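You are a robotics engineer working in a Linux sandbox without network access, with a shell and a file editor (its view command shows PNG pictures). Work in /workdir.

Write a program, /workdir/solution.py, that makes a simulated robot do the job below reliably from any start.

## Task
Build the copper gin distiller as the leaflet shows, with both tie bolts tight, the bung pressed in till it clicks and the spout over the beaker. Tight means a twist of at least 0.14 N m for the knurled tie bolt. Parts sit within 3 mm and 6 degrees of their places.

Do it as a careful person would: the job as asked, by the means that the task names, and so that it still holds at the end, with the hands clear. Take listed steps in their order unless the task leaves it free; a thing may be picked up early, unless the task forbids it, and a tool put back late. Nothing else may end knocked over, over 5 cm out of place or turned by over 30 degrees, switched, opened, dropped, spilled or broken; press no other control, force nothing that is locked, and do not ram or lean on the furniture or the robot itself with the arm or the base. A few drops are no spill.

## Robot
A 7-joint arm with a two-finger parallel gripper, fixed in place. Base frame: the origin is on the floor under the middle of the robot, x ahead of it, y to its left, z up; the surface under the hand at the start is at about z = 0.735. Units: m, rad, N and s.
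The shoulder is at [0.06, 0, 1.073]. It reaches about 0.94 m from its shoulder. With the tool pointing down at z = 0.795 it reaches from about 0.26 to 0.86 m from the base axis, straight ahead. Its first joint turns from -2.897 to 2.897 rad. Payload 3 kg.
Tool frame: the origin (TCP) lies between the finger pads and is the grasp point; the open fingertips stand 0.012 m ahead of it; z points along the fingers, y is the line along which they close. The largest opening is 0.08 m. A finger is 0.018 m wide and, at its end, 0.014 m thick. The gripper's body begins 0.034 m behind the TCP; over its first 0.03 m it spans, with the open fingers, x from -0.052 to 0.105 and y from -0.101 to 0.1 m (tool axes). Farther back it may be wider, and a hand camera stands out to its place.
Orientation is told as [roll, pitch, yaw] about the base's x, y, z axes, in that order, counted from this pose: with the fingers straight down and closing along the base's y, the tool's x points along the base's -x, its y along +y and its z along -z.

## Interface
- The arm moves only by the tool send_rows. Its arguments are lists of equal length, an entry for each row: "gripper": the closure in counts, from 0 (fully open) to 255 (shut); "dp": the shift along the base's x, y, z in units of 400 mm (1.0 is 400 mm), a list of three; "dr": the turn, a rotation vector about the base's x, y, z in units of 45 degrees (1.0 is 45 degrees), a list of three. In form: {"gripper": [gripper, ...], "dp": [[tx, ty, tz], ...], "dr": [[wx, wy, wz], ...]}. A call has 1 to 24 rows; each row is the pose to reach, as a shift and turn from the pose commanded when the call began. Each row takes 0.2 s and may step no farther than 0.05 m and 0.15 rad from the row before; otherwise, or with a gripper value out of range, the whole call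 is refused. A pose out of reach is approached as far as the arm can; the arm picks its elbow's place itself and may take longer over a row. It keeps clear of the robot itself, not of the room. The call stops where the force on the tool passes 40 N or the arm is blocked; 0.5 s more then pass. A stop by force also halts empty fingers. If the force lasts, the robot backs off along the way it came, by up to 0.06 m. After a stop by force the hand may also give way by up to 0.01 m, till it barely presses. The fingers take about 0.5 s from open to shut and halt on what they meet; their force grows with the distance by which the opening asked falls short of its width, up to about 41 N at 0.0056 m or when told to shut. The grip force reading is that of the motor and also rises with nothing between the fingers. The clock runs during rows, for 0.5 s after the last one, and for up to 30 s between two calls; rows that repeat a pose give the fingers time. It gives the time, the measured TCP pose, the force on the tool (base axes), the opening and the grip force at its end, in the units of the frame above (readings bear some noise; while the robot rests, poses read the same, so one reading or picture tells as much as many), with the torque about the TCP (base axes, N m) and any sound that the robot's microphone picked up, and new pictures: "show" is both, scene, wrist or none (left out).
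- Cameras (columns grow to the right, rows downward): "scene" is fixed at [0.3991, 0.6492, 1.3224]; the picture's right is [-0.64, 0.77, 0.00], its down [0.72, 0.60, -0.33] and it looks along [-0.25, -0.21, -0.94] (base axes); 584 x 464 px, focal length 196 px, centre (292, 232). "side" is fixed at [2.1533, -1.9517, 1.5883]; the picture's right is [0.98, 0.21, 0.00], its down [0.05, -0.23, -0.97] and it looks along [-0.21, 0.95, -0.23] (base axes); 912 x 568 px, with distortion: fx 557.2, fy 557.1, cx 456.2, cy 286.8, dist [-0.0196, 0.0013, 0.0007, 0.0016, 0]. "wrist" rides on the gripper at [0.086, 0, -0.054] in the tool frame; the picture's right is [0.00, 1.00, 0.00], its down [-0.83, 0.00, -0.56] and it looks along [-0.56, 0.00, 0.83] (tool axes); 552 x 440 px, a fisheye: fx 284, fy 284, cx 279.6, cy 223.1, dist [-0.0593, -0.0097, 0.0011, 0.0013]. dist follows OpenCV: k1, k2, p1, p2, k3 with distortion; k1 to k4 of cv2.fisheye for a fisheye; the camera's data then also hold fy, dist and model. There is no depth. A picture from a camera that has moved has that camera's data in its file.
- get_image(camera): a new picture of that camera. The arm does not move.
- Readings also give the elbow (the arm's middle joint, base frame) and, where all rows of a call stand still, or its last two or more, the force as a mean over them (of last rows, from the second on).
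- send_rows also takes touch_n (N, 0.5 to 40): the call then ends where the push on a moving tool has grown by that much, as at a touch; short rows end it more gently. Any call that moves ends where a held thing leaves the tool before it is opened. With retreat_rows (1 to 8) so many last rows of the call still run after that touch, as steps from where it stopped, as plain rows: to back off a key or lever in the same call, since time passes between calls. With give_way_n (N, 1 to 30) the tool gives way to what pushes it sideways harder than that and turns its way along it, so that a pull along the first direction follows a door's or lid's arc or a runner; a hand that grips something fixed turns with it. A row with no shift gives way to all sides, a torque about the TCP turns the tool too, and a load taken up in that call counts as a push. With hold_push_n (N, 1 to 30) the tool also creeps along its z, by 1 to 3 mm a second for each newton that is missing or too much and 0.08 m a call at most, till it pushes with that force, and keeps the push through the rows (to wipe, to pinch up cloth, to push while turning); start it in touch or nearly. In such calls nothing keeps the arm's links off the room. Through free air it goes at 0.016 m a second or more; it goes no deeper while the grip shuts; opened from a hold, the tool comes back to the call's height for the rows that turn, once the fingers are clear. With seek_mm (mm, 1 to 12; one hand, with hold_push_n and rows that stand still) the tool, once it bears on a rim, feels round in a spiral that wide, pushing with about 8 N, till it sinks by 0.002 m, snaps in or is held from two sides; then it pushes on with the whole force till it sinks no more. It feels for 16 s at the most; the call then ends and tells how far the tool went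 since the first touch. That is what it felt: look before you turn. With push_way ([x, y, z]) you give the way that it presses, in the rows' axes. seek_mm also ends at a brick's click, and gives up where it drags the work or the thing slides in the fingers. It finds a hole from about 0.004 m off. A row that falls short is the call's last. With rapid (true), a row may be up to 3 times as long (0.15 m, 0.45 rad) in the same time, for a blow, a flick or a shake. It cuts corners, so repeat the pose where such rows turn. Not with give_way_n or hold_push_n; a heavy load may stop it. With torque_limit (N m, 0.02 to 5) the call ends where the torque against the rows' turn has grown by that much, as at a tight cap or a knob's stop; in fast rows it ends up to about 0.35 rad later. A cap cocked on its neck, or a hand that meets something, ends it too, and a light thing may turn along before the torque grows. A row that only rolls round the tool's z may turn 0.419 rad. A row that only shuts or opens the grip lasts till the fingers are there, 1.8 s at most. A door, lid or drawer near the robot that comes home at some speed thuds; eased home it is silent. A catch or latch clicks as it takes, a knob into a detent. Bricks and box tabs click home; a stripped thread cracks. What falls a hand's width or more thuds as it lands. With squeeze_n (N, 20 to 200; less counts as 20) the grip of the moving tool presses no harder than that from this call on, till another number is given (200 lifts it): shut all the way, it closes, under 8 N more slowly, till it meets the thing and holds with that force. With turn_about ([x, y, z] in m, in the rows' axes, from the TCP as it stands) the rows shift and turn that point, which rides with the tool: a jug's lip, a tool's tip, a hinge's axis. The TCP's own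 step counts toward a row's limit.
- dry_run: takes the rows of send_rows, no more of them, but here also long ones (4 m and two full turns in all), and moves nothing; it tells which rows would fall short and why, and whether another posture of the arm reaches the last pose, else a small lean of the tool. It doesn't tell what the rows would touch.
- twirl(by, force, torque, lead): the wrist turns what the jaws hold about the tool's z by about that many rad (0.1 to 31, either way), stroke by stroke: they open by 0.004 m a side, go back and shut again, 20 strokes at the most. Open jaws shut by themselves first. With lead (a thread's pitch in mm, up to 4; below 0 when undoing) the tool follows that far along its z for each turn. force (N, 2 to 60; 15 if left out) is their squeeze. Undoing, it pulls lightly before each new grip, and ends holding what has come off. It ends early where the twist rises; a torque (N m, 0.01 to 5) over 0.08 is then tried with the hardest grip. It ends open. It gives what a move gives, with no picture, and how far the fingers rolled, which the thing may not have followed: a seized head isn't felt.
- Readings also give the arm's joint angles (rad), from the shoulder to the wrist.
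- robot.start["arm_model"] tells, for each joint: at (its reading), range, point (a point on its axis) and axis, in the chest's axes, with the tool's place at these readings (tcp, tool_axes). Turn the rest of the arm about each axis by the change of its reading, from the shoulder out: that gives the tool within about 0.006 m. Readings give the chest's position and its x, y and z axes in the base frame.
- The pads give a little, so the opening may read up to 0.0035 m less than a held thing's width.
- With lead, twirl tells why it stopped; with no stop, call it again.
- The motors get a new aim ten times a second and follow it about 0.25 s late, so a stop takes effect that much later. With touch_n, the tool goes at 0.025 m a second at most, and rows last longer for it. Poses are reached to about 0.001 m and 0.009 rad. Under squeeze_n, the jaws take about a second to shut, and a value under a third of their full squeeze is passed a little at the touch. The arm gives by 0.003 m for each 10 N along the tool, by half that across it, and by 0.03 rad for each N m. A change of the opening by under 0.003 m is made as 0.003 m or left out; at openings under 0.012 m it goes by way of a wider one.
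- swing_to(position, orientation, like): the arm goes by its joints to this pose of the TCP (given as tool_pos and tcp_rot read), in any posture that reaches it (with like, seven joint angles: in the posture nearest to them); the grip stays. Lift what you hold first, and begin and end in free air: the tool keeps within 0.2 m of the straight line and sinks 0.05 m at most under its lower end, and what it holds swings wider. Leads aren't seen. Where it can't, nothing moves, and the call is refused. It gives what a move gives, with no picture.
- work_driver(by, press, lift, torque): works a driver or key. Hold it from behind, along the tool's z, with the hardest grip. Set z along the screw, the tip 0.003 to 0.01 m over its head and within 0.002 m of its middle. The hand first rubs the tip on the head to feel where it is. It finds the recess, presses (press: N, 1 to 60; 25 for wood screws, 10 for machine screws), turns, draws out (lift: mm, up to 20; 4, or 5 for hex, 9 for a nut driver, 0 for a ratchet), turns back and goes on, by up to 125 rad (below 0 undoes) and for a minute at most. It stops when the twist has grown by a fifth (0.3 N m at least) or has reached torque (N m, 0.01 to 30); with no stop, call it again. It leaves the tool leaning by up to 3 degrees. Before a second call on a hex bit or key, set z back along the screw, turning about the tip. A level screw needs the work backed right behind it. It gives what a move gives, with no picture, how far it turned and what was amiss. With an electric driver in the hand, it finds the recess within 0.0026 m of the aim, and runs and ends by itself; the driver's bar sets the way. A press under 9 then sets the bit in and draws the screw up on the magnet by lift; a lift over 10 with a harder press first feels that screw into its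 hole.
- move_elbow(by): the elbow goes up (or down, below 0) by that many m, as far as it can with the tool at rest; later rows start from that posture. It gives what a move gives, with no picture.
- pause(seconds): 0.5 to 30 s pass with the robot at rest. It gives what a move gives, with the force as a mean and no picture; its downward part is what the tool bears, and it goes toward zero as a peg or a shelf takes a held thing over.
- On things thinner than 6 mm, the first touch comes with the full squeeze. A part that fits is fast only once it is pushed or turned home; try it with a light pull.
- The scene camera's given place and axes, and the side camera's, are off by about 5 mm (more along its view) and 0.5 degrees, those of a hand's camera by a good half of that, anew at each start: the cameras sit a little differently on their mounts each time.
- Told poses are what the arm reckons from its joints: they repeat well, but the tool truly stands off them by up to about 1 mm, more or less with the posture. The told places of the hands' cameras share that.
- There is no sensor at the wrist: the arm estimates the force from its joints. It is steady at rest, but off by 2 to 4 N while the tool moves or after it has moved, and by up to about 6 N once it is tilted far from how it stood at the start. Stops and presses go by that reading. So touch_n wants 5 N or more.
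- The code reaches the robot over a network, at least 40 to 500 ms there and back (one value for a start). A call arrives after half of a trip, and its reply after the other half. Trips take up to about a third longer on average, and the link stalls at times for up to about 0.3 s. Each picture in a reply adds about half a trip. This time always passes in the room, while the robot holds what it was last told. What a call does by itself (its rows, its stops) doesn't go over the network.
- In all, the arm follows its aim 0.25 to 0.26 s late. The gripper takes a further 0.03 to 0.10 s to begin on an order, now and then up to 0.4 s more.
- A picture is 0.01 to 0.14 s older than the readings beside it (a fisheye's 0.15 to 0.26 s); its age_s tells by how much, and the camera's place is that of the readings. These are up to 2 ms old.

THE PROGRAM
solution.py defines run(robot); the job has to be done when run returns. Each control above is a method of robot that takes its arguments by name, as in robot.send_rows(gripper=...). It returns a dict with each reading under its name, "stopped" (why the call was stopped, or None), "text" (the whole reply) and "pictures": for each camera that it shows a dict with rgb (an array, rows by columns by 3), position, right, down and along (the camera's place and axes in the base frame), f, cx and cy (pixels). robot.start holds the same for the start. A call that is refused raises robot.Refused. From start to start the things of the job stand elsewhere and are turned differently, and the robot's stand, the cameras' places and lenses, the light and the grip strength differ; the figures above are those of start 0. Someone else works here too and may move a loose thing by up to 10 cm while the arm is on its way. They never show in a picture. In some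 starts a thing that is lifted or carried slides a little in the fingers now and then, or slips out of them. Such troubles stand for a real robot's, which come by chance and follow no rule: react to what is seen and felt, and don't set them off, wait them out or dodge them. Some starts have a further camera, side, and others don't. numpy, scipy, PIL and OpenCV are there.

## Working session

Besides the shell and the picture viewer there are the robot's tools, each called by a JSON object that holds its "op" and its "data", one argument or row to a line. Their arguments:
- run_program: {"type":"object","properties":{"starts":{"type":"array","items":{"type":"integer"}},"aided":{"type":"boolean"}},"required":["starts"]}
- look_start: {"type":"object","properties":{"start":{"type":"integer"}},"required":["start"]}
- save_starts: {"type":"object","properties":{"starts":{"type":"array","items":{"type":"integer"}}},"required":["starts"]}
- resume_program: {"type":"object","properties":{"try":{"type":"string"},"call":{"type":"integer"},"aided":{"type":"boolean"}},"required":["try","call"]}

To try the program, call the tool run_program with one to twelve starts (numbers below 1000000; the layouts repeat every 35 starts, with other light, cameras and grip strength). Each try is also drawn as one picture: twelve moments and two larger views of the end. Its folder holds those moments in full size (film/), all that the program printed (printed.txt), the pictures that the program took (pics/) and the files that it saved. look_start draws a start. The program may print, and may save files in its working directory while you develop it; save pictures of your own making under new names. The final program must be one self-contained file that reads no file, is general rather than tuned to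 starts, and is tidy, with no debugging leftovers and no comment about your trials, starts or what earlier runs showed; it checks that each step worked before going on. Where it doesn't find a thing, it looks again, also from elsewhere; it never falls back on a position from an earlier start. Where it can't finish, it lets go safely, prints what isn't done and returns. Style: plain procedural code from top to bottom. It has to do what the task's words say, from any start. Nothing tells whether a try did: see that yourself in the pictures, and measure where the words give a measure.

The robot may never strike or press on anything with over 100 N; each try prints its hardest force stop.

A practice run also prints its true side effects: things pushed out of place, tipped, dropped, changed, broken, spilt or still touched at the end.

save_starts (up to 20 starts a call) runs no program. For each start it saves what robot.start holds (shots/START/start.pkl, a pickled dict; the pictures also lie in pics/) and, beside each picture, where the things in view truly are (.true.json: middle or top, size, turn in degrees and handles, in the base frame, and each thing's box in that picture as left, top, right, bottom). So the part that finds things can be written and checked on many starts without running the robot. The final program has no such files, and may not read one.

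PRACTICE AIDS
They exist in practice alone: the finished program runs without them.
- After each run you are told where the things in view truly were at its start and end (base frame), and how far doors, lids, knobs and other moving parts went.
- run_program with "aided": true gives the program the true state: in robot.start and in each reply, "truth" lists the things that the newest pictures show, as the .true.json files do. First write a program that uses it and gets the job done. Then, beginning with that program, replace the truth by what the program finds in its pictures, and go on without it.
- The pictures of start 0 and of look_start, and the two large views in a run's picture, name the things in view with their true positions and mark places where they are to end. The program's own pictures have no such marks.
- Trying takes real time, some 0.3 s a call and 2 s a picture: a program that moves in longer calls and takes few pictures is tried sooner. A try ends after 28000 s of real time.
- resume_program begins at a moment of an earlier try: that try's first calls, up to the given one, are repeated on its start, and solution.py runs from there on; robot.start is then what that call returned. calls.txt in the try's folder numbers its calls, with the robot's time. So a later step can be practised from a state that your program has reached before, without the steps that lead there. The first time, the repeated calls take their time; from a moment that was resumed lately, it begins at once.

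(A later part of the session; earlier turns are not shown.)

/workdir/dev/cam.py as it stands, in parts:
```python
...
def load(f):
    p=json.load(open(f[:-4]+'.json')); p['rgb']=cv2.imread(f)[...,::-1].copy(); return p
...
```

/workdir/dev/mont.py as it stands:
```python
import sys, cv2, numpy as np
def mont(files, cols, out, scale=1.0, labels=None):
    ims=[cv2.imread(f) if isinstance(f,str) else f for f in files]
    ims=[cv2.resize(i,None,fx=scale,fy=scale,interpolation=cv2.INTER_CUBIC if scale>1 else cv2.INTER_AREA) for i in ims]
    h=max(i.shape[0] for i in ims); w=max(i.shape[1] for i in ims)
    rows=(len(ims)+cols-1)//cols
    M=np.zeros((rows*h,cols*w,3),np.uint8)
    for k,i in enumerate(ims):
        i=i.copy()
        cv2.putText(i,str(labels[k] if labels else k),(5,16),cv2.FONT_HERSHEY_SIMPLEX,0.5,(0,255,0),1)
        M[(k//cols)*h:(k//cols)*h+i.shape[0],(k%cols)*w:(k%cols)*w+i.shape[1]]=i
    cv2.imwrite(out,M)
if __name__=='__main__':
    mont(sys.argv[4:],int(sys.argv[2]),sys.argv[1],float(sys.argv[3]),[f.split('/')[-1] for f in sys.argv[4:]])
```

```bash
cd /workdir/dev; cat > v1_shapes.py <<'E'
# ---------------------------------------------------------------- geometry

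UP = np.array([0.0, 0.0, 1.0])
DOWNWARD = np.diag([-1.0, 1.0, -1.0])


def unit(v):
    v = np.asarray(v, float)
    return v / (np.linalg.norm(v, axis=-1, keepdims=True) + 1e-12)


def turn(rotvec):
    return Rotation.from_rotvec(rotvec).as_matrix()


def turn_z(angle):
    return turn([0.0, 0.0, angle])


def turn_between(a, b):
    axis = np.cross(unit(a), unit(b))
    if np.linalg.norm(axis) < 1e-9 and np.dot(a, b) < 0:
        return turn(np.pi * unit(np.cross(a, [1.0, 0.3, 0.2])))
    return turn(unit(axis) * np.arctan2(np.linalg.norm(axis), unit(a) @ unit(b)))


def angle_between(a, b):
    return float(np.arccos(np.clip(unit(a) @ unit(b), -1, 1)))


def wrap(angle):
    return (angle + np.pi) % (2 * np.pi) - np.pi


def pose(position=(0, 0, 0), rotation=None):
    T = np.eye(4)
    T[:3, 3] = position
    if rotation is not None:
        T[:3, :3] = rotation
    return T


def inverse(T):
    return pose(-T[:3, :3].T @ T[:3, 3], T[:3, :3].T)


def carry(T, points):
    return np.asarray(points, float) @ T[:3, :3].T + T[:3, 3]


def nudged(T, step):
    """The pose shifted by step[:3] and turned about its own origin by step[3:]."""
    return pose(T[:3, 3] + step[:3], turn(step[3:]) @ T[:3, :3])


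def heading(T):
    return float(np.arctan2(T[1, 0], T[0, 0]))


# ---------------------------------------------------------------- shapes of the kit

COPPER, BRASS, RED, WHITE, STEEL, WOOD, ANY = range(7)


def make_shape(bodies, rods=(), slabs=()):
    """A shape from sizes in mm: turned bodies (x, y, outline of (radius, height, colour)),
    rods (from, to, radius, colour) and slabs (low corner, high corner)."""
    rims, flanks, skin, solids, lines = [], [], [], [], []
    for b, (x, y, outline) in enumerate(bodies):
        rz = np.array([p[:2] for p in outline], float)
        low = rz[:, 1].min()
        grid = np.zeros((int((rz[:, 1].max() - low) * 4) + 3, int(rz[:, 0].max() * 4) + 3), np.uint8)
        cv2.fillPoly(grid, [np.round((rz - [0, low]) * 4).astype(np.int32) + [0, 1]], 1)
        solids.append((x, y, low, cv2.erode(grid, np.ones((5, 5), np.uint8)) > 0))
        for i, (r, z, colour) in enumerate(outline):
            before, after = unit(rz[i] - rz[i - 1]), unit(rz[(i + 1) % len(rz)] - rz[i])
            bend = np.arctan2(before[0] * after[1] - before[1] * after[0], before @ after)
            if r > 0 and (abs(bend) > 0.55 or colour != outline[i - 1][2]):
                for a in np.linspace(0, 2 * np.pi, max(20, int(2.2 * r)), endpoint=False):
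                    rims.append((x + r * np.cos(a), y + r * np.sin(a), z, -np.sin(a), np.cos(a), 0,
                                 1.0 if bend > 0 else 0.5, 100 * b + i))
            dr, dz = rz[(i + 1) % len(rz)] - rz[i]
            count = max(1, round(np.hypot(dr, dz) / 3))
            for s in (np.arange(count) + 0.5) / count:
                if dz > 0:
                    flanks.append((x, y, r + s * dr, z + s * dz, dr / dz, 100 * b + i + s))
                for a in np.linspace(0, 2 * np.pi, int(1.5 * (r + s * dr)), endpoint=False) + 7 * s:
                    skin.append((x + (r + s * dr) * np.cos(a), y + (r + s * dr) * np.sin(a), z + s * dz,
                                 after[1] * np.cos(a), after[1] * np.sin(a), -after[0], colour))
    for a, b, radius, colour in rods:
        a, b = np.array(a, float), np.array(b, float)
        count = max(1, round(np.linalg.norm(b - a) / (3 if radius else 5)))
        for s in (np.arange(count) + 0.5) / count:
            lines.append((*(a + s * (b - a)), *unit(b - a), radius))
            if radius:
                skin.append((*(a + s * (b - a)), 0, 0, 0, colour))
    return dict(rims=np.array(rims).reshape(-1, 8), flanks=np.array(flanks).reshape(-1, 6),
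                lines=np.array(lines).reshape(-1, 7), skin=np.array(skin), solids=solids,
                slabs=np.array(slabs, float).reshape(-1, 2, 3))


def tube(x, y, outer, bore, low, high, colour=BRASS):
    return x, y, [(bore, low, colour), (outer, low, colour), (outer, high, colour), (bore, high, colour)]


def turned(colour, *points):
    return 0, 0, [(*p, colour)[:3] for p in points]


def bent(points, radius, colour):
    return [(a, b, radius, colour) for a, b in zip(points, points[1:])]

E
cat > v2_kit.py <<'E'

SPAN = 126.0
EAR = 46.0
WELL, PORT, RING = (-40.0, -26.0), (-40.0, 26.0), (SPAN, -50.0)

BODIES = dict(
    base=[turned(COPPER, (0, 12), (65, 12), (65, 68), (58, 78), (0, 78)),
          tube(0, 0, 28.5, 23.5, 78, 88), tube(0, EAR, 8, 3.5, 78, 91), tube(0, -EAR, 8, 3.5, 78, 91),
          tube(*WELL, 7, 3.5, 78, 103), tube(*PORT, 11, 7, 78, 93), tube(*RING, 24.5, 22, 12, 15),
          (SPAN, 0, [(0, 12, BRASS), (18, 12, BRASS), (18, 14, BRASS), (8, 20, BRASS), (8, 80, BRASS), (17, 84, BRASS), (17, 109, BRASS), (12.5, 109, BRASS), (12.5, 88, BRASS), (0, 88, BRASS)])],
    plate=[turned(COPPER, (0, 0), (22.5, 0), (22.5, 4), (29, 4), (29, 9), (22.5, 9), (22.5, 13), (5, 13), (5, 23.5), (0, 23.5))],
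    cap=[turned(BRASS, (6, 0), (11, 0), (11, 13), (9, 15.5), (0, 15.5), (0, 11), (6, 11))],
    glass=[turned(WHITE, (23.5, 0), (27.5, 0), (27.5, 2, ANY), (27.5, 26), (27.5, 28), (23.5, 28, ANY))],
    chamber=[turned(COPPER, (0, 0), (22.5, 0), (22.5, 4), (29, 4), (29, 40), (24, 40), (24, 8), (0, 8))],
    basket=[turned(STEEL, (0, 0), (22, 0), (22, 26), (20, 26, ANY), (20, 20, ANY), (0, 20, ANY))],
    head=[turned(COPPER, (0, 0), (22.5, 0), (22.5, 4), (29, 4), (29, 10), (23, 10), (22, 17), (18, 25), (10, 31, BRASS), (10, 44, BRASS), (6.5, 44, BRASS), (6.5, 31), (0, 31)),
          tube(0, EAR, 10.5, 4, 4, 10, COPPER), tube(0, -EAR, 10.5, 4, 4, 10, COPPER)],
    condenser=[turned(COPPER, (0, 0, BRASS), (12, 0, BRASS), (12, 24), (19, 30), (19, 54, BRASS), (19, 59), (19, 135, BRASS), (19, 140), (19, 150), (10, 161, BRASS), (10, 174, BRASS), (6.5, 174, BRASS), (6.5, 160), (0, 160))],
    thermometer=[turned(STEEL, (0, 0), (3, 0), (3, 25), (15, 25), (15, 36, WHITE), (0, 36))],
    beaker=[turned(ANY, (0, 0), (21, 0), (21, 55), (19.5, 55), (19.5, 3), (0, 3))],
    bung=[turned(RED, (0, 0), (5, 0), (6.4, 3), (6.4, 12), (11.4, 12), (11.4, 24), (10, 26), (0, 26))],
    bolt=[turned(STEEL, (0, 0), (2.5, 0), (2.5, 152, BRASS), (11, 152, BRASS), (11, 168, BRASS), (0, 168))],
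    pipe=[])
RODS = dict(
    base=bent([(-75, -79, 12), (173, -79, 12), (173, 79, 12), (-75, 79, 12), (-75, -79, 12)], 0, ANY),
    condenser=bent([(0, -19, 38), (0, -45, 28), (0, -50, 12)], 3.5, COPPER)
    + [((0, 19, z), (0, 35, z), 3.5, BRASS) for z in (68, 128)],
    pipe=bent([(-63, 0, 0), (-63, 0, 34), (-61, 0, 43), (-54, 0, 50), (-45, 0, 52), (45, 0, 52), (54, 0, 50), (61, 0, 43), (63, 0, 34), (63, 0, 0)], 5.75, COPPER))
SHAPES = {kind: make_shape(bodies, RODS.get(kind, ())) for kind, bodies in BODIES.items()}
SHAPES['beaker']['solids'] = []
SHAPES['glass']['solids'] = []

E
cat > v3_vision.py <<'E'

# ---------------------------------------------------------------- pictures

MOUNT = pose([0.0863, 0.0002, -0.0545], np.array([[0, 1, 0], [-0.827, 0, -0.5622], [-0.5622, 0, 0.827]]).T)
STATE = dict(lens_fix=np.eye(4))


def make_view(picture, gap):
    axes = Rotation.from_matrix(np.array([picture['right'], picture['down'], picture['along']]).T).as_matrix()
    view = {key: picture[key] for key in ('f', 'fy', 'cx', 'cy', 'dist')}
    view.update(told=pose(picture['position'], axes), gap=gap, rgb=np.asarray(picture['rgb']))
    return view


def camera(view):
    return view['told'] @ STATE['lens_fix']


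def tool_of(view):
    return view['told'] @ inverse(MOUNT)


def to_pixels(view, c):
    """Pixels of points that are given in the camera's own axes."""
    radial = np.hypot(c[..., 0], c[..., 1]) + 1e-12
    angle = np.arctan2(radial, c[..., 2])
    k, a2 = view['dist'], angle * angle
    scale = angle * (1 + a2 * (k[0] + a2 * (k[1] + a2 * (k[2] + a2 * k[3])))) / radial
    return np.stack([view['cx'] + view['f'] * scale * c[..., 0], view['cy'] + view['fy'] * scale * c[..., 1]], -1)


def project(view, points):
    return to_pixels(view, carry(inverse(camera(view)), points))


def sample(image, uv):
    flat = uv.reshape(-1, 2).astype(np.float32)
    count = len(flat)
    flat = np.resize(flat, (-(-max(count, 1) // 1024) * 1024, 2)) if count else np.zeros((1024, 2), np.float32)
    out = cv2.remap(image, flat.reshape(-1, 1024, 2), None, cv2.INTER_LINEAR)
    return out.reshape(-1, *image.shape[2:])[:count].reshape(uv.shape[:-1] + image.shape[2:])


def in_sight(view, points):
    """Which points lie in the picture and are hidden by neither the hand nor the fingers."""
    c = carry(inverse(camera(view)), points)
    uv = to_pixels(view, c)
    rows, cols = view['rgb'].shape[:2]
    good = (uv > 6).all(-1) & (uv < [cols - 7, rows - 7]).all(-1) & (c[..., 2] > 0.54 * np.linalg.norm(c, axis=-1))
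    eye_pose = MOUNT @ STATE['lens_fix']
    eye, ray = eye_pose[:3, 3], c @ eye_pose[:3, :3].T
    good &= ray[..., 2] > -0.36 * ray[..., 0]
    half = view['gap'] / 2
    for side in (-1, 1):
        for y0, y1, z0, z1 in ((-0.0005, 0.0155, -0.009, 0.0115), (0.009, 0.023, -0.02, -0.008), (0.01, 0.028, -0.04, -0.02)):
            y0, y1 = sorted([side * (half + y0), side * (half + y1)])
            t0 = (np.array([-0.0105, y0, z0]) - eye) / (ray + 1e-12)
            t1 = (np.array([0.0105, y1, z1]) - eye) / (ray + 1e-12)
            enter, leave = np.minimum(t0, t1).max(-1), np.maximum(t0, t1).min(-1)
            good &= ~((enter < leave) & (enter < 1) & (enter > 0))
    return good


def hidden(shape, points, eye):
    """Which points (mm, in the shape's axes) the shape itself hides from the eye."""
    steps = np.cumsum(1.0 + 0.14 * np.arange(40))
    way = points[:, None] + unit(eye - points)[:, None] * steps[:, None]
    out = np.zeros(len(points), bool)
    for x, y, low, grid in shape['solids']:
        r = (np.hypot(way[..., 0] - x, way[..., 1] - y) * 4).astype(int)
        z = ((way[..., 2] - low) * 4 + 1).astype(int)
        out |= grid[np.clip(z, 0, len(grid) - 1), np.minimum(r, grid.shape[1] - 1)].any(1)
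    return out


def outline(shape, T, view, others=()):
    """The edges that the shape at pose T shows in a view: points, directions and weights."""
    eye = carry(inverse(T), camera(view)[:3, 3]) * 1000
    parts = [shape['rims']]
    x, y, r, z, slope, tag = shape['flanks'].T
    cosine = (r + slope * (eye[2] - z)) / (np.hypot(eye[0] - x, eye[1] - y) + 1e-9)
    line = shape['lines']
    across = unit(np.cross(line[:, 3:6], eye - line[:, :3])) * line[:, 6:]
    for side in (-1, 1):
        a = np.arctan2(eye[1] - y, eye[0] - x) + side * np.arccos(np.clip(cosine, -1, 1))
        along = unit(np.stack([slope * np.cos(a), slope * np.sin(a), np.ones_like(a)], -1))
        weight = np.sqrt(np.clip(1 - cosine ** 2, 0, 1))
        parts.append(np.c_[x + r * np.cos(a), y + r * np.sin(a), z, along, weight, tag][np.abs(cosine) < 0.95])
        parts.append(np.c_[line[:, :3] + side * across, line[:, 3:6], np.where(line[:, 6] > 0, 1, 0.5), -np.ones(len(line))])
    edge = np.vstack(parts)
    edge = edge[~hidden(shape, edge[:, :3], eye)]
    points, along = carry(T, edge[:, :3] / 1000), edge[:, 3:6] @ T[:3, :3].T
    keep = in_sight(view, points)
    for other, place in others:
        keep &= ~hidden(other, carry(inverse(place), points) * 1000, carry(inverse(place), camera(view)[:3, 3]) * 1000)
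    points, along, edge = points[keep], along[keep], edge[keep]
    uv = project(view, points)
    tangent = project(view, points + 0.0005 * along) - uv
    length = np.linalg.norm(tangent, axis=1)
    full = 0.0005 * view['f'] / np.linalg.norm(points - camera(view)[:3, 3], axis=1)
    return dict(points=points, uv=uv, normal=unit(tangent[:, ::-1] * [1, -1]), tag=edge[:, 7],
                weight=edge[:, 6] * np.minimum(1, length / full))


def pixel_rates(view, points, centre):
    """How the pixels of points move as they shift (3) and turn about the centre (3)."""
    uv = project(view, points)
    shift = np.stack([(project(view, points + 1e-5 * axis) - uv) / 1e-5 for axis in np.eye(3)], -1)
    return np.concatenate([shift, np.cross((points - centre)[:, None], shift)], -1)


def smooth_colours(view):
    if 'smooth' not in view:
        view['smooth'] = cv2.GaussianBlur(view['rgb'].astype(np.float32), (0, 0), 0.6)
    return view['smooth']


def find_edges(view, edge, reach):
    """For each outline point, the offset (pixels) of the nearest clear edge along its normal, and its strength."""
    steps = np.arange(-reach - 1.5, reach + 1.51, 0.5)
    uv = edge['uv'][:, None] + edge['normal'][:, None] * steps[:, None]
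    aside = edge['normal'][:, None, ::-1] * [1, -1]
    colours = sum(sample(smooth_colours(view), uv + k * aside) for k in (-1.2, 0, 1.2)) / 3
    rise = np.linalg.norm(colours[:, 4:] - colours[:, :-4], axis=-1)
    contrast = rise / (colours[:, 2:-2].mean(-1) + 25)
    steps = steps[2:-2]
    peak = (rise[:, 1:-1] >= rise[:, :-2]) & (rise[:, 1:-1] > rise[:, 2:])
    merit = peak * np.sqrt(contrast[:, 1:-1]) * np.exp(-0.5 * (steps[1:-1] / (0.7 * reach)) ** 2)
    k, n = merit.argmax(1) + 1, np.arange(len(uv))
    a, b, c = rise[n, k - 1], rise[n, k], rise[n, k + 1]
    offset = steps[k] + 0.25 * np.clip((a - c) / np.minimum(a - 2 * b + c, -1e-6), -1, 1)
    return offset, (merit.max(1, initial=0) > 0) * np.clip((contrast[n, k] - 0.04) / 0.2, 0, 1)

E
cat > head.py <<'E'
import cv2
import numpy as np
from scipy.spatial.transform import Rotation

E
cat > devtools.py <<'E'
import json,glob,pickle
def loadview(f,gap=0.08):
    p=json.load(open(f[:-4]+'.json')); p['rgb']=cv2.imread(f)[...,::-1].copy(); v=make_view(p,gap); v['name']=f.split('/')[-1][:3]; return v
def draw(view,items,S=3,pad=25,box=None,size=None):
    E=[outline(SHAPES[k] if isinstance(k,str) else k,T,view) for k,T in items]
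    uv=np.vstack([e['uv'] for e in E]) if E else np.zeros((0,2))
    if box is None:
        if len(uv)==0: return np.zeros((50,50,3),np.uint8)
        box=np.r_[np.maximum(uv.min(0)-pad,0),uv.max(0)+pad].astype(int)
    im=view['rgb'][box[1]:box[3],box[0]:box[2],::-1]
    if size: S=size/max(im.shape[:2])
    im=cv2.resize(im,None,fx=S,fy=S,interpolation=cv2.INTER_CUBIC).copy()
    for e in E:
        for p in e['uv']:
            q=(p-box[:2]+0.5)*S-0.5; cv2.circle(im,(int(q[0]*16),int(q[1]*16)),18,(0,255,0),-1,cv2.LINE_AA,4)
    return im
E
cat > meas.py <<'E'
exec(''.join(open(f).read() for f in ('head.py','v1_shapes.py','v2_kit.py','v3_vision.py','devtools.py')))
from mont import mont
import copy
def rebuild(kind,bodies):
    s=make_shape(bodies,RODS.get(kind,()))
    if kind in('beaker','glass'): s['solids']=[]
    return s
def measure(kind,insts,calib=False,iters=14,prior=1.5,free_xy=False,lock=(),reach0=6):
    """insts: list of [T, views, dof sigma(6)]"""
    bodies=[[b[0],b[1],[list(p) for p in b[2]]] for b in BODIES[kind]]
    idx={}
    for b,B in enumerate(bodies):
        for i in range(len(B[2])): idx[b,i]=len(idx)*2
    nv=2*len(idx); nb=2*len(bodies); n=nv+nb+6*len(insts)+6; x0=np.zeros(n)
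    for it in range(iters):
        shape=rebuild(kind,bodies); reach=max(2,reach0-it*0.7); A=[];y=[];W=[];cnt=np.zeros(nv//2)
        for k,I in enumerate(insts):
            T=I[0]
            for v in I[1]:
                e=outline(shape,T,v)
                if len(e['uv'])<5: continue
                off,st=find_edges(v,e,reach); J=np.einsum('ni,nij->nj',e['normal'],pixel_rates(v,e['points'],T[:3,3]))
                a=np.zeros((len(J),n)); a[:,nv+nb+6*k:nv+nb+6*k+6]=J
                C=camera(v); Jc=-np.einsum('ni,nij->nj',e['normal'],pixel_rates(v,e['points'],C[:3,3]))
                a[:,-6:]=np.c_[Jc[:,:3]@C[:3,:3],Jc[:,3:]@C[:3,:3]]
                loc=carry(inverse(T),e['points'])*1000; Jl=J[:,:3]@T[:3,:3]/1000
                for m,t in enumerate(e['tag']):
                    if t<0: continue
                    b=int(t//100); i=int(t%100); s=t%1; B=bodies[b]; rad=unit([loc[m,0]-B[0],loc[m,1]-B[1],0])
                    a[m,nv+2*b:nv+2*b+2]=Jl[m,:2]
                    for ii,w in ((i,1-s),((i+1)%len(B[2]),s)):
                        a[m,idx[b,ii]]+=w*(Jl[m]@rad); a[m,idx[b,ii]+1]+=w*Jl[m,2]
                    if s==0: cnt[idx[b,i]//2]+=st[m]
                A.append(a);y.append(off);W.append(st*e['weight']/(1+(off/(0.3*reach))**2)**2)
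        A=np.vstack(A);y=np.concatenate(y);W=np.concatenate(W)
        sig=np.r_[np.full(nv,prior if it>2 else 1e-3),np.full(nb,3 if free_xy and it>1 else 1e-3),np.concatenate([I[2] for I in insts]),np.array([3e-3]*3+[6e-3]*3)*(1 if calib else 1e-4)]
        sig[nv:nv+2]=1e-4
        for l in lock: sig[idx[l[0],l[1]]+l[2]]=1e-4
        H=(A.T*W)@A/1.5**2+np.diag(1/sig**2); d=np.linalg.solve(H,(A.T*W)@y/1.5**2-x0/sig**2); x0+=d
        for (b,i),j in idx.items(): bodies[b][2][i][0]=max(0,bodies[b][2][i][0]+d[j]) if bodies[b][2][i][0] else 0; bodies[b][2][i][1]+=d[j+1]
        for b in range(len(bodies)): bodies[b][0]+=d[nv+2*b]; bodies[b][1]+=d[nv+2*b+1]
        for k,I in enumerate(insts): I[0]=nudged(I[0],d[nv+nb+6*k:nv+nb+6*k+6])
        STATE['lens_fix']=STATE['lens_fix']@pose(d[-6:-3],turn(d[-3:]))
    sd=np.sqrt(np.diag(np.linalg.inv(H)))
    print(kind,'rms',np.sqrt((W*y*y).sum()/W.sum()).round(3))
    for b,B in enumerate(bodies):
        print('  ',round(B[0],2),round(B[1],2),[(round(float(p[0]),1),round(float(p[1]),1),int(cnt[idx[b,i]//2])) for i,p in enumerate(B[2]) if p[0]])
    for I in insts: print('   pose',I[0][:3,3].round(4),I[0][:3,2].round(3),round(np.degrees(heading(I[0])),2))
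    if calib: print('   fix',(STATE['lens_fix'][:3,3]*1000).round(2),np.degrees(Rotation.from_matrix(STATE['lens_fix'][:3,:3]).as_rotvec()).round(2),(sd[-6:-3]*1000).round(2))
    return rebuild(kind,bodies)
E
cat > m_base.py <<'E'
exec(open('meas.py').read())
V=[loadview(f'../runs/005_start4/pics/{n}_wrist.png') for n in('003','007','011','015','019','022','026')]+[loadview(f'../runs/004_start4/pics/{n}_wrist.png') for n in('020','022','023','028')]
I=[[pose([0.4745,0.1895,0.744],turn_z(-np.pi/2)),V,[.01,.01,.003,1e-6,1e-6,.05]]]
s=measure('base',I,calib=True,free_xy=True,iters=18,prior=3,lock=[(1,2,1)])
pickle.dump(STATE['lens_fix'],open('fix4.pkl','wb'))
mont([draw(v,[(s,I[0][0])],size=640,pad=10) for v in V[:6]],3,'m1.png')
E
time python3 m_base.py
```

```text
base rms 0.321
   0.0 0.0 [(65.7, 21.4, 435), (65.5, 65.2, 752), (58.2, 77.1, 1019)]
   -0.09 0.06 [(23.6, 78.5, 309), (28.9, 77.7, 265), (28.7, 88.0, 397), (24.5, 87.7, 467)]
   -0.61 46.03 [(3.0, 77.3, 14), (7.8, 77.7, 103), (8.1, 89.2, 147), (4.0, 89.9, 158)]
   0.43 -46.12 [(3.1, 78.1, 37), (8.0, 77.7, 112), (8.0, 89.0, 174), (3.6, 90.2, 197)]
   -39.59 -27.44 [(3.7, 78.0, 1), (6.8, 77.7, 98), (7.1, 102.1, 157), (4.2, 102.5, 156)]
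   -40.08 26.35 [(7.3, 77.7, 34), (11.4, 77.9, 97), (11.6, 91.2, 176), (6.6, 92.3, 160)]
   125.79 -50.23 [(22.0, 12.6, 398), (25.0, 11.8, 436), (24.0, 14.8, 0), (22.7, 17.7, 487)]
   125.12 1.51 [(19.8, 14.0, 295), (19.8, 14.0, 295), (8.3, 20.2, 96), (8.9, 80.0, 4), (16.2, 84.6, 90), (17.4, 108.8, 307), (12.5, 110.3, 235), (12.7, 88.9, 84)]
   pose [0.4732 0.19   0.7435] [ 0. -0.  1.] -90.66
   fix [ 1.43 -3.19 -0.42] [-0.13  0.09 -0.18] [0.12 0.15 0.14]
real	0m7.521s
user	0m8.980s
sys	0m0.274s
```

View /workdir/dev/m1.png

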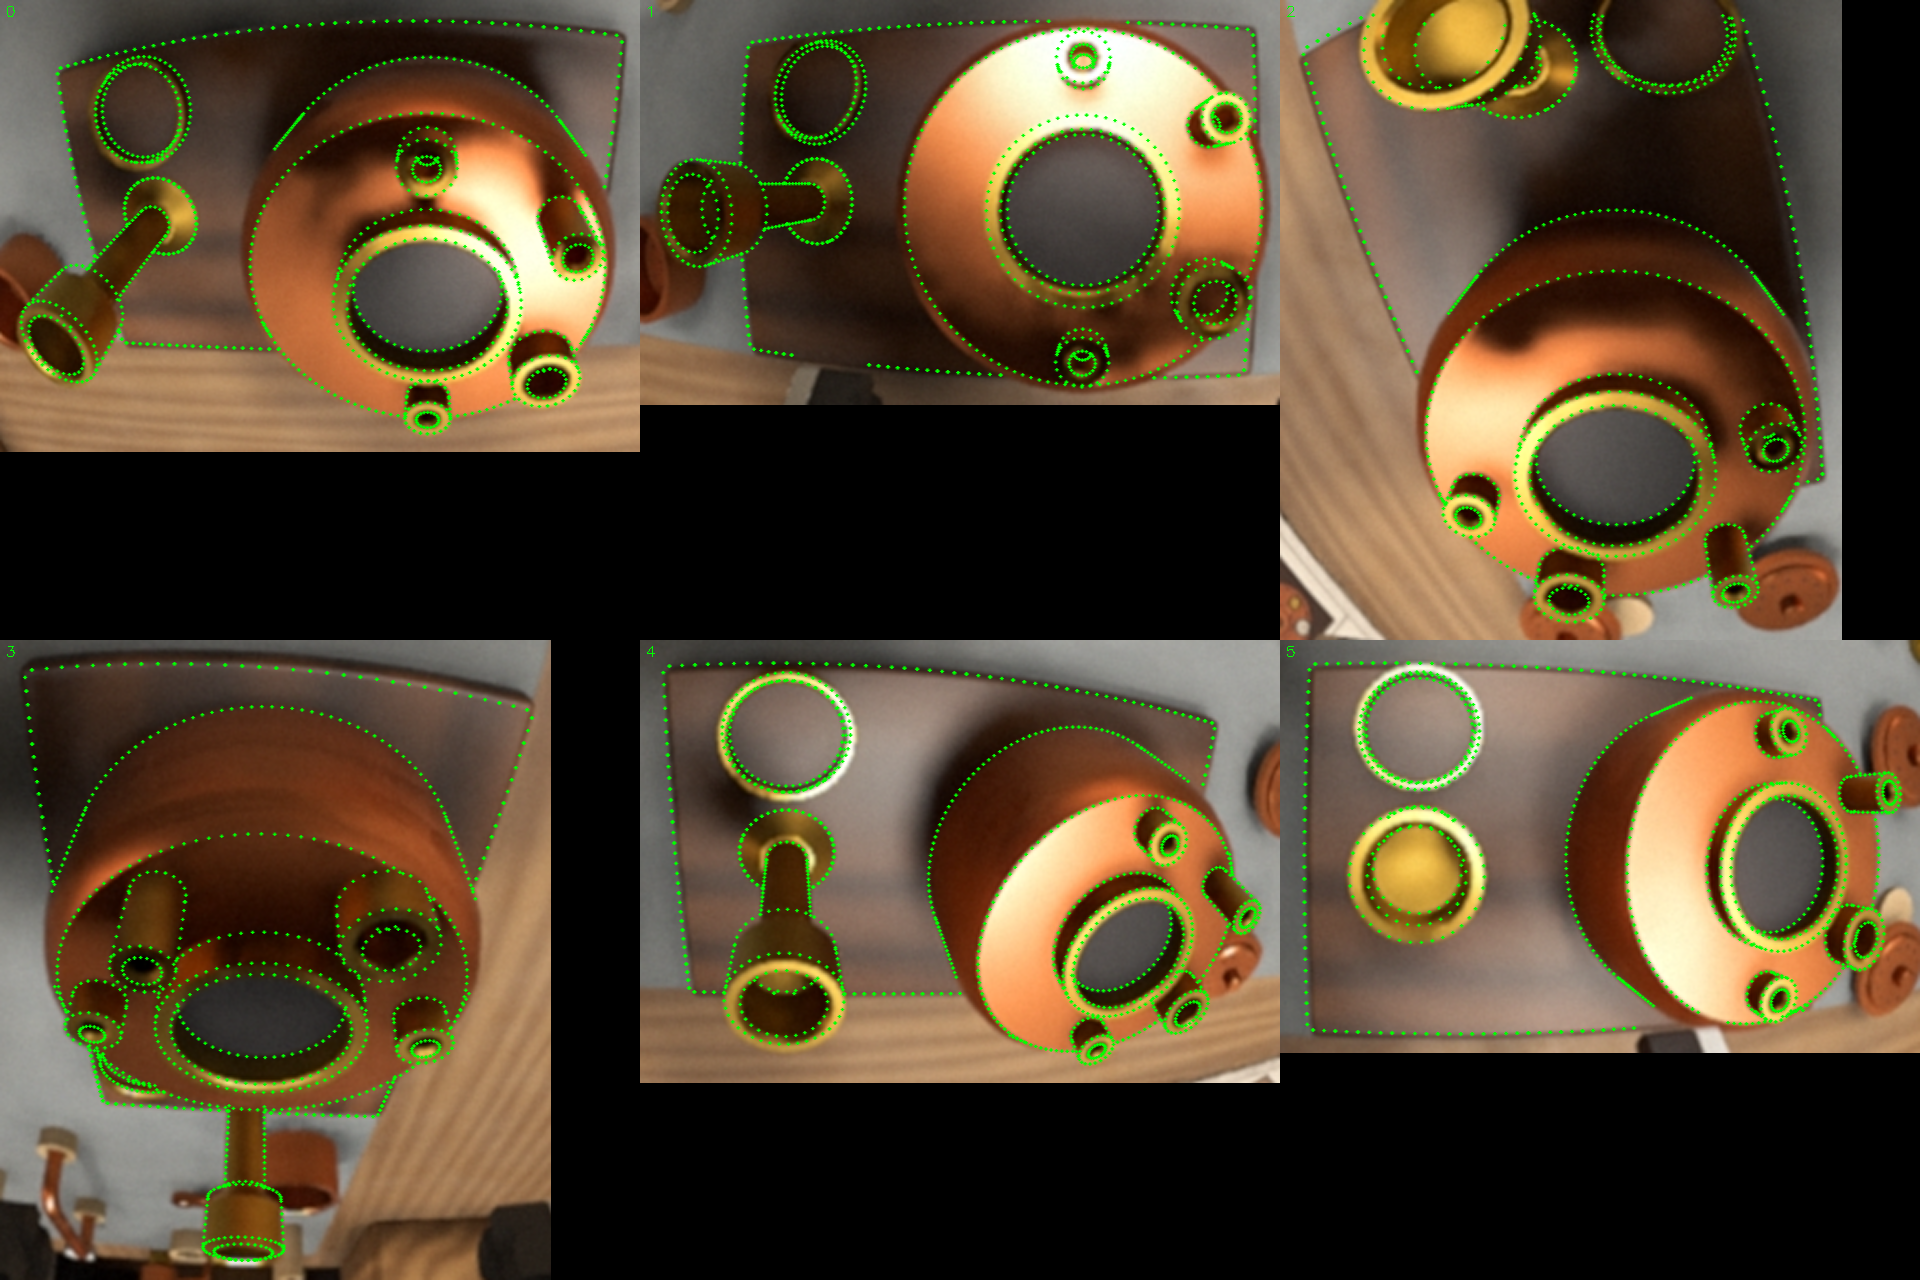

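```bash
cd /workdir/dev; python3 - <<'E'
s=open('v2_kit.py').read()
s=s.replace("SPAN = 126.0","SPAN = 125.0").replace("(-40.0, -26.0), (-40.0, 26.0), (SPAN, -50.0)","(-39.9, -26.9), (-39.9, 26.9), (SPAN, -52.0)")
s=s.replace("(0, 12), (65, 12), (65, 68), (58, 78), (0, 78)","(0, 12), (61, 12), (65.3, 20), (65.3, 67), (58.2, 78), (0, 78)")
s=s.replace("tube(0, 0, 28.5, 23.5, 78, 88), tube(0, EAR, 8, 3.5, 78, 91), tube(0, -EAR, 8, 3.5, 78, 91)","tube(0, 0, 28.8, 24.3, 78, 88), tube(0, EAR, 8, 3.8, 78, 90), tube(0, -EAR, 8, 3.8, 78, 90)")
s=s.replace("tube(*WELL, 7, 3.5, 78, 103), tube(*PORT, 11, 7, 78, 93), tube(*RING, 24.5, 22, 12, 15)","tube(*WELL, 7, 4, 78, 102.3), tube(*PORT, 11.4, 7, 78, 92), tube(*RING, 25, 22.3, 12, 17)")
s=s.replace("(18, 12, BRASS), (18, 14, BRASS), (8, 20, BRASS), (8, 80, BRASS), (17, 84, BRASS), (17, 109, BRASS), (12.5, 109, BRASS), (12.5, 88, BRASS), (0, 88, BRASS)","(19.8, 12, BRASS), (19.8, 14, BRASS), (8.5, 20, BRASS), (8.5, 80, BRASS), (17, 85, BRASS), (17, 110, BRASS), (12.7, 110, BRASS), (12.7, 89, BRASS), (0, 89, BRASS)")
s=s.replace("[(-75, -79, 12), (173, -79, 12), (173, 79, 12), (-75, 79, 12), (-75, -79, 12)]","[(-75, -80, 12), (175, -80, 12), (175, 80, 12), (-75, 80, 12), (-75, -80, 12)]")
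open('v2_kit.py','w').write(s)
E
cat > m_parts.py <<'E'
exec(open('meas.py').read())
V5={v['name']:v for v in [loadview(f) for f in sorted(glob.glob('../runs/005_start4/pics/*_wrist.png'))]}
V4={v['name']:v for v in [loadview(f) for f in sorted(glob.glob('../runs/004_start4/pics/*_wrist.png'))[14:]]}
STATE['lens_fix']=pickle.load(open('fix4.pkl','rb'))
V=[V5[n] for n in('003','007','011','015','019','022','026')]+[V4[n] for n in('020','022','023','028')]
I=[[pose([0.473,0.19,0.744],turn_z(-np.pi/2)),V,[.01,.01,.003,1e-6,1e-6,.05]]]
measure('base',I,calib=True,free_xy=True,iters=10,prior=1,lock=[(1,2,1)],reach0=3)
ALL=list(V5.values())+list(V4.values())
ims=[]
def part(kind,places,skip=(),dmax=0.33):
    I=[]
    for x,y,z,yaw in places:
        T=pose([x,y,z],turn_z(np.radians(yaw)))
        vs=sorted([v for v in ALL if v['name'] not in skip and in_sight(v,T[None,:3,3]+[0,0,.01])[0] and np.linalg.norm(camera(v)[:3,3]-T[:3,3])<dmax],key=lambda v:np.linalg.norm(camera(v)[:3,3]-T[:3,3]))[:7]
        I.append([T,vs,[.003,.003,1e-5,1e-6,1e-6,.03 if kind in('head','condenser','pipe') else 1e-6]])
    s=measure(kind,I,prior=2,reach0=5,free_xy=kind=='head')
    for v in I[0][1][:2]: ims.append(draw(v,[(s,I[0][0])],size=320,pad=8))
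part('plate',[(0.418,0.335,0.751,0),(0.254,0.33,0.744,0)])
part('cap',[(0.328,0.415,0.744,0),(0.344,0.377,0.744,0),(0.449,0.415,0.744,0)])
part('glass',[(0.418,0.495,0.744,0),(0.328,0.495,0.744,0)])
part('chamber',[(0.508,-0.045,0.744,0)])
part('head',[(0.478,-0.135,0.744,-90)])
part('basket',[(0.242,-0.022,0.744,0)],dmax=0.4)
part('beaker',[(0.281,0.068,0.744,0)],dmax=0.4)
part('pipe',[(0.348,-0.115,0.744,-90)]) if 0 else None
part('thermometer',[(0.397,-0.197,0.744,0)],skip=[n for n in list(V4)+list(V5) if int(n)<80])
part('bolt',[(0.528,-0.21,0.744,0),(0.528,-0.27,0.744,0)])
a=np.radians(69); part('condenser',[(0.409-0.0078*np.sin(a),-0.32+0.0078*np.cos(a),0.735,69)],dmax=0.45)
mont(ims,6,'m1.png')
E
time python3 m_parts.py
```

```text
base rms 0.303
   0.0 -0.0 [(61.1, 11.9, 13), (65.9, 20.0, 0), (65.1, 66.6, 677), (58.2, 76.7, 850)]
   0.15 -0.03 [(23.8, 77.9, 150), (29.0, 77.6, 270), (28.7, 88.0, 265), (24.6, 87.8, 150)]
   0.07 45.96 [(3.9, 78.1, 10), (7.9, 77.5, 79), (8.1, 88.9, 121), (4.1, 89.4, 129)]
   -0.04 -46.07 [(3.3, 77.9, 35), (8.0, 77.4, 107), (8.0, 88.9, 166), (4.1, 89.5, 190)]
   -39.9 -27.01 [(4.0, 78.0, 1), (6.9, 77.6, 74), (7.0, 101.8, 120), (4.1, 102.2, 122)]
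   -39.74 26.88 [(7.1, 78.1, 15), (11.6, 77.8, 39), (11.6, 91.0, 90), (7.2, 91.7, 77)]
   125.06 -52.04 [(21.9, 12.5, 384), (25.3, 12.2, 222), (25.9, 19.2, 540), (22.6, 17.9, 473)]
   125.14 -0.06 [(19.8, 13.2, 294), (19.8, 13.5, 293), (8.4, 19.9, 93), (8.8, 80.0, 5), (16.4, 85.1, 94), (17.1, 111.4, 323), (12.4, 110.0, 226), (12.7, 89.2, 80)]
   pose [0.4732 0.1902 0.744 ] [0. 0. 1.] -89.95
   fix [ 1.32 -3.09 -0.52] [-0.11  0.14 -0.18] [0.12 0.17 0.14]
plate rms 0.269
   0.0 0.0 [(22.6, 0.9, 36), (22.5, 4.0, 0), (28.5, 3.6, 246), (28.9, 9.0, 496), (23.1, 8.8, 250), (21.6, 13.4, 319), (5.9, 13.4, 115), (4.7, 23.6, 141)]
   pose [0.4182 0.3351 0.751 ] [-0. -0.  1.] 0.0
   pose [0.2539 0.3301 0.744 ] [-0. -0.  1.] 0.0
cap rms 0.259
   0.0 0.0 [(6.0, 0.0, 0), (10.8, 0.1, 241), (11.0, 11.5, 323), (9.5, 14.0, 374), (6.0, 11.0, 0)]
   pose [0.328  0.4152 0.744 ] [-0.  0.  1.] -0.0
   pose [0.3441 0.3772 0.744 ] [-0.  0.  1.] -0.0
   pose [0.4492 0.4152 0.744 ] [-0.  0.  1.] 0.0
glass rms 0.306
   0.0 0.0 [(24.2, -0.4, 219), (27.5, -0.1, 235), (28.0, 2.1, 285), (27.1, 26.3, 222), (28.1, 28.3, 336), (23.6, 28.2, 280)]
   pose [0.4182 0.4953 0.744 ] [-0.  0.  1.] 0.0
   pose [0.3278 0.4953 0.744 ] [-0. -0.  1.] -0.0
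chamber rms 0.26
   -0.0 0.0 [(22.5, 0.0, 0), (22.5, 4.0, 0), (28.5, 4.0, 120), (29.0, 40.4, 172), (24.6, 40.1, 197), (23.9, 7.7, 74)]
   pose [ 0.508 -0.045  0.744] [ 0. -0.  1.] 0.0
head rms 0.272
   -0.0 0.0 [(22.3, 0.4, 4), (22.5, 4.0, 0), (28.5, 3.7, 121), (29.1, 10.4, 274), (23.6, 10.1, 167), (22.3, 17.2, 0), (18.3, 25.2, 0), (10.4, 30.7, 52), (10.7, 44.2, 118), (6.7, 43.5, 108), (6.2, 30.7, 21)]
   -0.02 45.84 [(4.2, 4.0, 31), (9.9, 3.9, 31), (10.6, 10.1, 96), (3.9, 10.0, 100)]
   -0.12 -45.99 [(4.2, 3.8, 49), (10.1, 4.0, 54), (10.7, 10.0, 105), (3.9, 9.3, 111)]
   pose [ 0.478  -0.1348  0.744 ] [-0. -0.  1.] -90.03
basket rms 0.27
   0.0 0.0 [(21.5, -0.0, 79), (22.7, 26.3, 291), (19.6, 26.9, 205), (19.6, 20.1, 136)]
   pose [ 0.2423 -0.0219  0.744 ] [ 0. -0.  1.] 0.0
beaker rms 0.296
   0.0 0.0 [(20.8, 1.8, 244), (21.6, 54.7, 161), (18.8, 54.6, 174), (20.7, 2.1, 246)]
   pose [0.2812 0.0681 0.744 ] [-0. -0.  1.] -0.0
thermometer rms 0.356
   0.0 -0.0 [(3.0, 0.0, 0), (3.0, 25.0, 0), (14.7, 25.0, 26), (14.8, 35.9, 27)]
   pose [ 0.3986 -0.1973  0.744 ] [ 0. -0.  1.] -0.0
bolt rms 0.401
   -0.0 0.0 [(2.7, 0.1, 21), (2.1, 152.0, 0), (10.8, 152.0, 3), (11.1, 167.9, 25)]
   pose [ 0.5272 -0.2088  0.744 ] [-0.  0.  1.] -0.0
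   pose [ 0.5276 -0.2706  0.744 ] [0. 0. 1.] -0.0
condenser rms 0.431
   -0.0 0.0 [(12.6, -0.2, 42), (12.5, 23.2, 13), (18.8, 29.8, 56), (18.7, 53.9, 48), (19.2, 58.9, 47), (18.7, 135.0, 55), (19.0, 139.9, 53), (19.0, 150.1, 56), (10.3, 160.9, 24), (9.5, 173.5, 66), (7.0, 173.9, 68), (6.1, 159.6, 16)]
   pose [ 0.4013 -0.3174  0.735 ] [0. 0. 1.] 66.97
real	0m9.556s
user	0m14.030s
sys	0m0.267s
```

View /workdir/dev/m1.png

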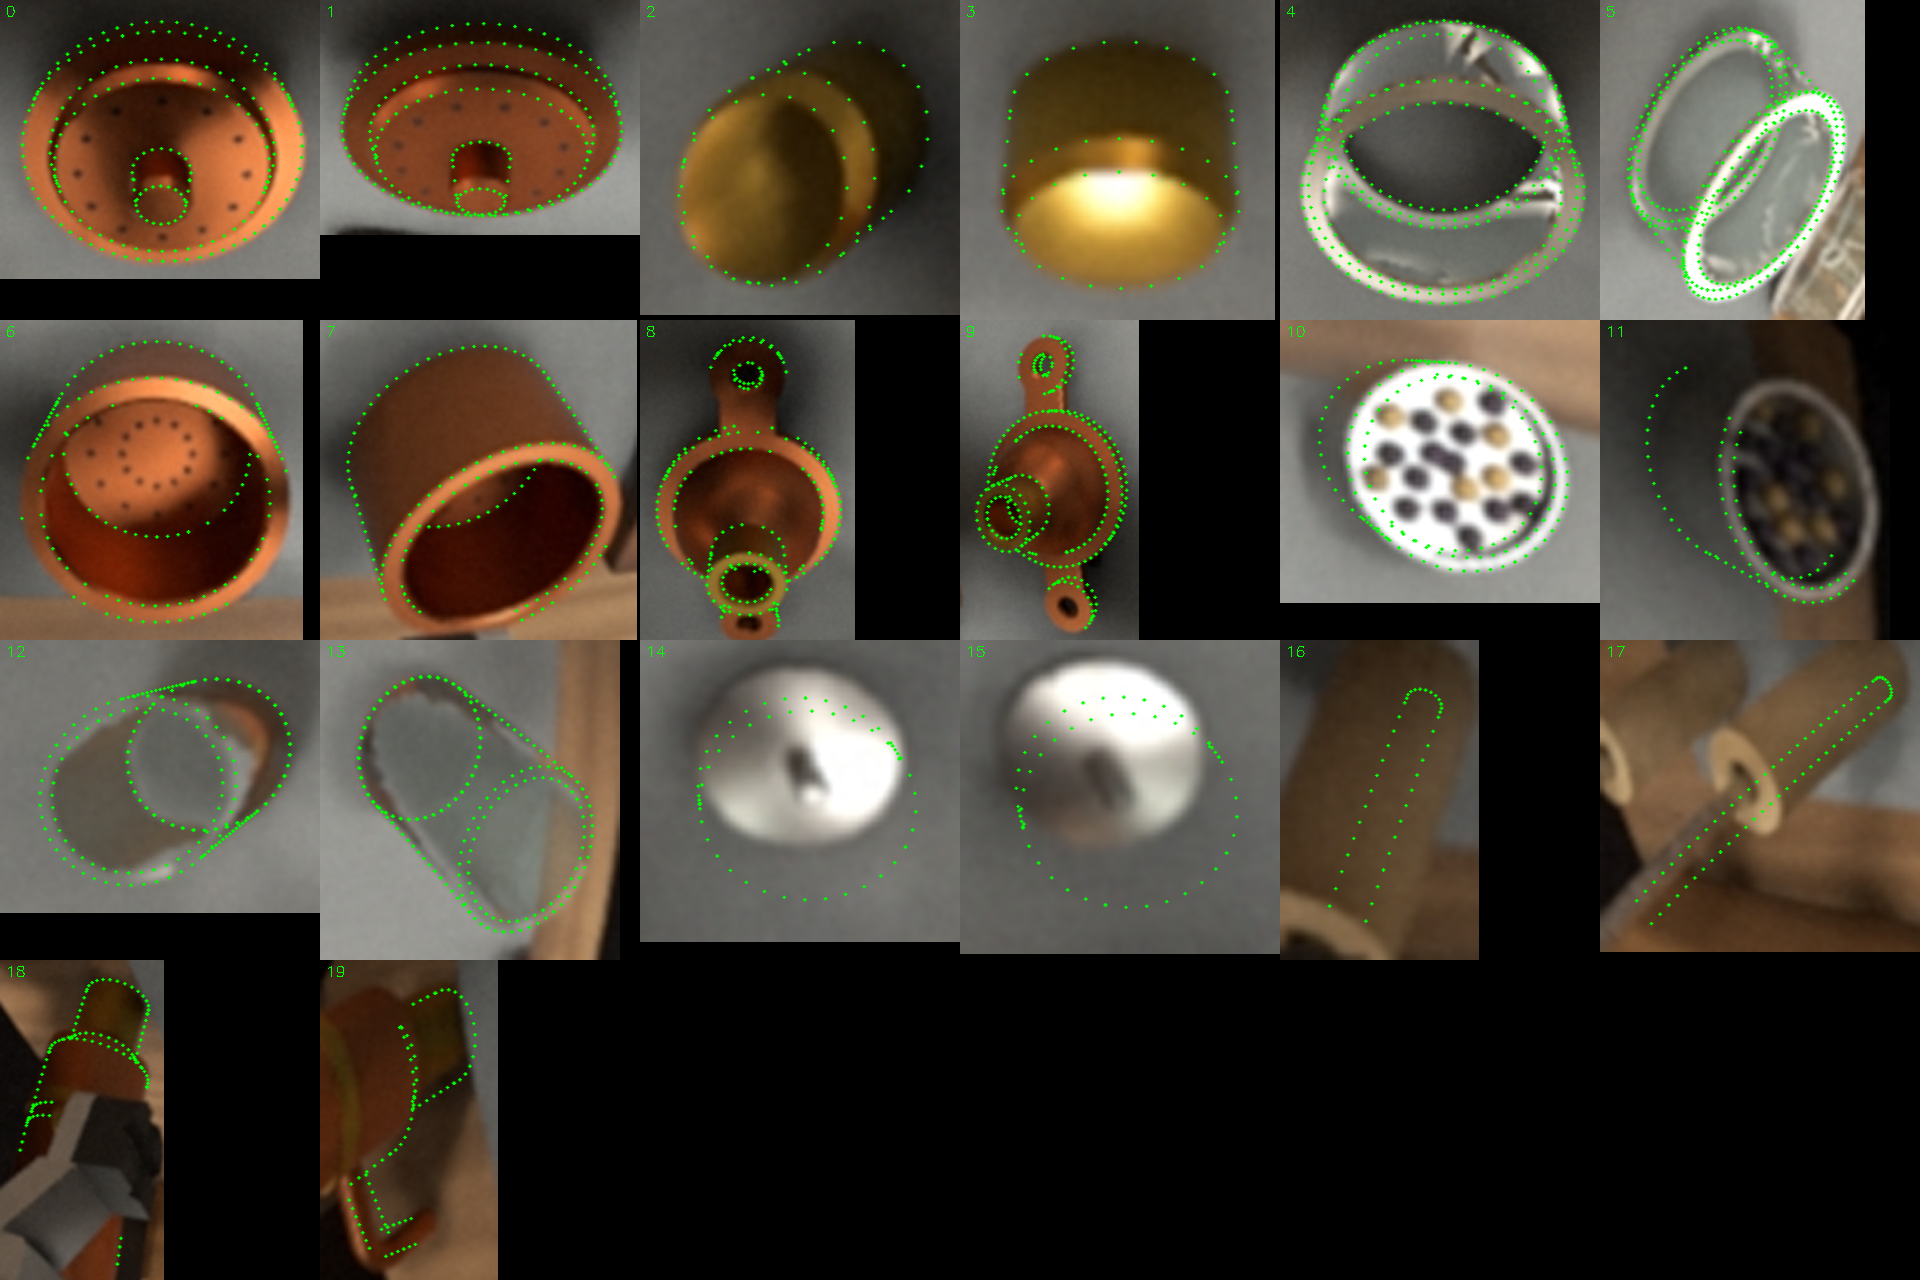

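```bash
cd /workdir/dev; python3 - <<'E'
exec(open('meas.py').read())
V5={v['name']:v for v in [loadview(f) for f in sorted(glob.glob('../runs/005_start4/pics/*_wrist.png'))]}
STATE['lens_fix']=pickle.load(open('fix4.pkl','rb'))
ims=[];L=[]
for n in ('054','058','062','066','070','074','077','081'):
    v=V5[n]; c=project(v,np.array([[0.365,-0.21,0.76]]))[0].astype(int); c=np.clip(c,[90,90],[462,350])
    ims.append(cv2.resize(v['rgb'][c[1]-90:c[1]+90,c[0]-90:c[0]+90,::-1],None,fx=2,fy=2)); L.append(n)
mont(ims,4,'m1.png',1,L)
E
cat ../runs/005_start4/calls.txt | sed -n '52,66p'
```

```text
52 97.7 s send_rows
53 99.0 s send_rows
54 101.0 s send_rows
55 102.6 s send_rows
56 104.2 s send_rows
57 105.2 s send_rows
58 106.2 s send_rows
59 107.7 s send_rows
60 112.0 s send_rows
61 114.6 s send_rows
62 117.9 s send_rows
63 119.2 s send_rows
64 120.3 s send_rows
65 122.2 s send_rows
66 123.6 s send_rows
```

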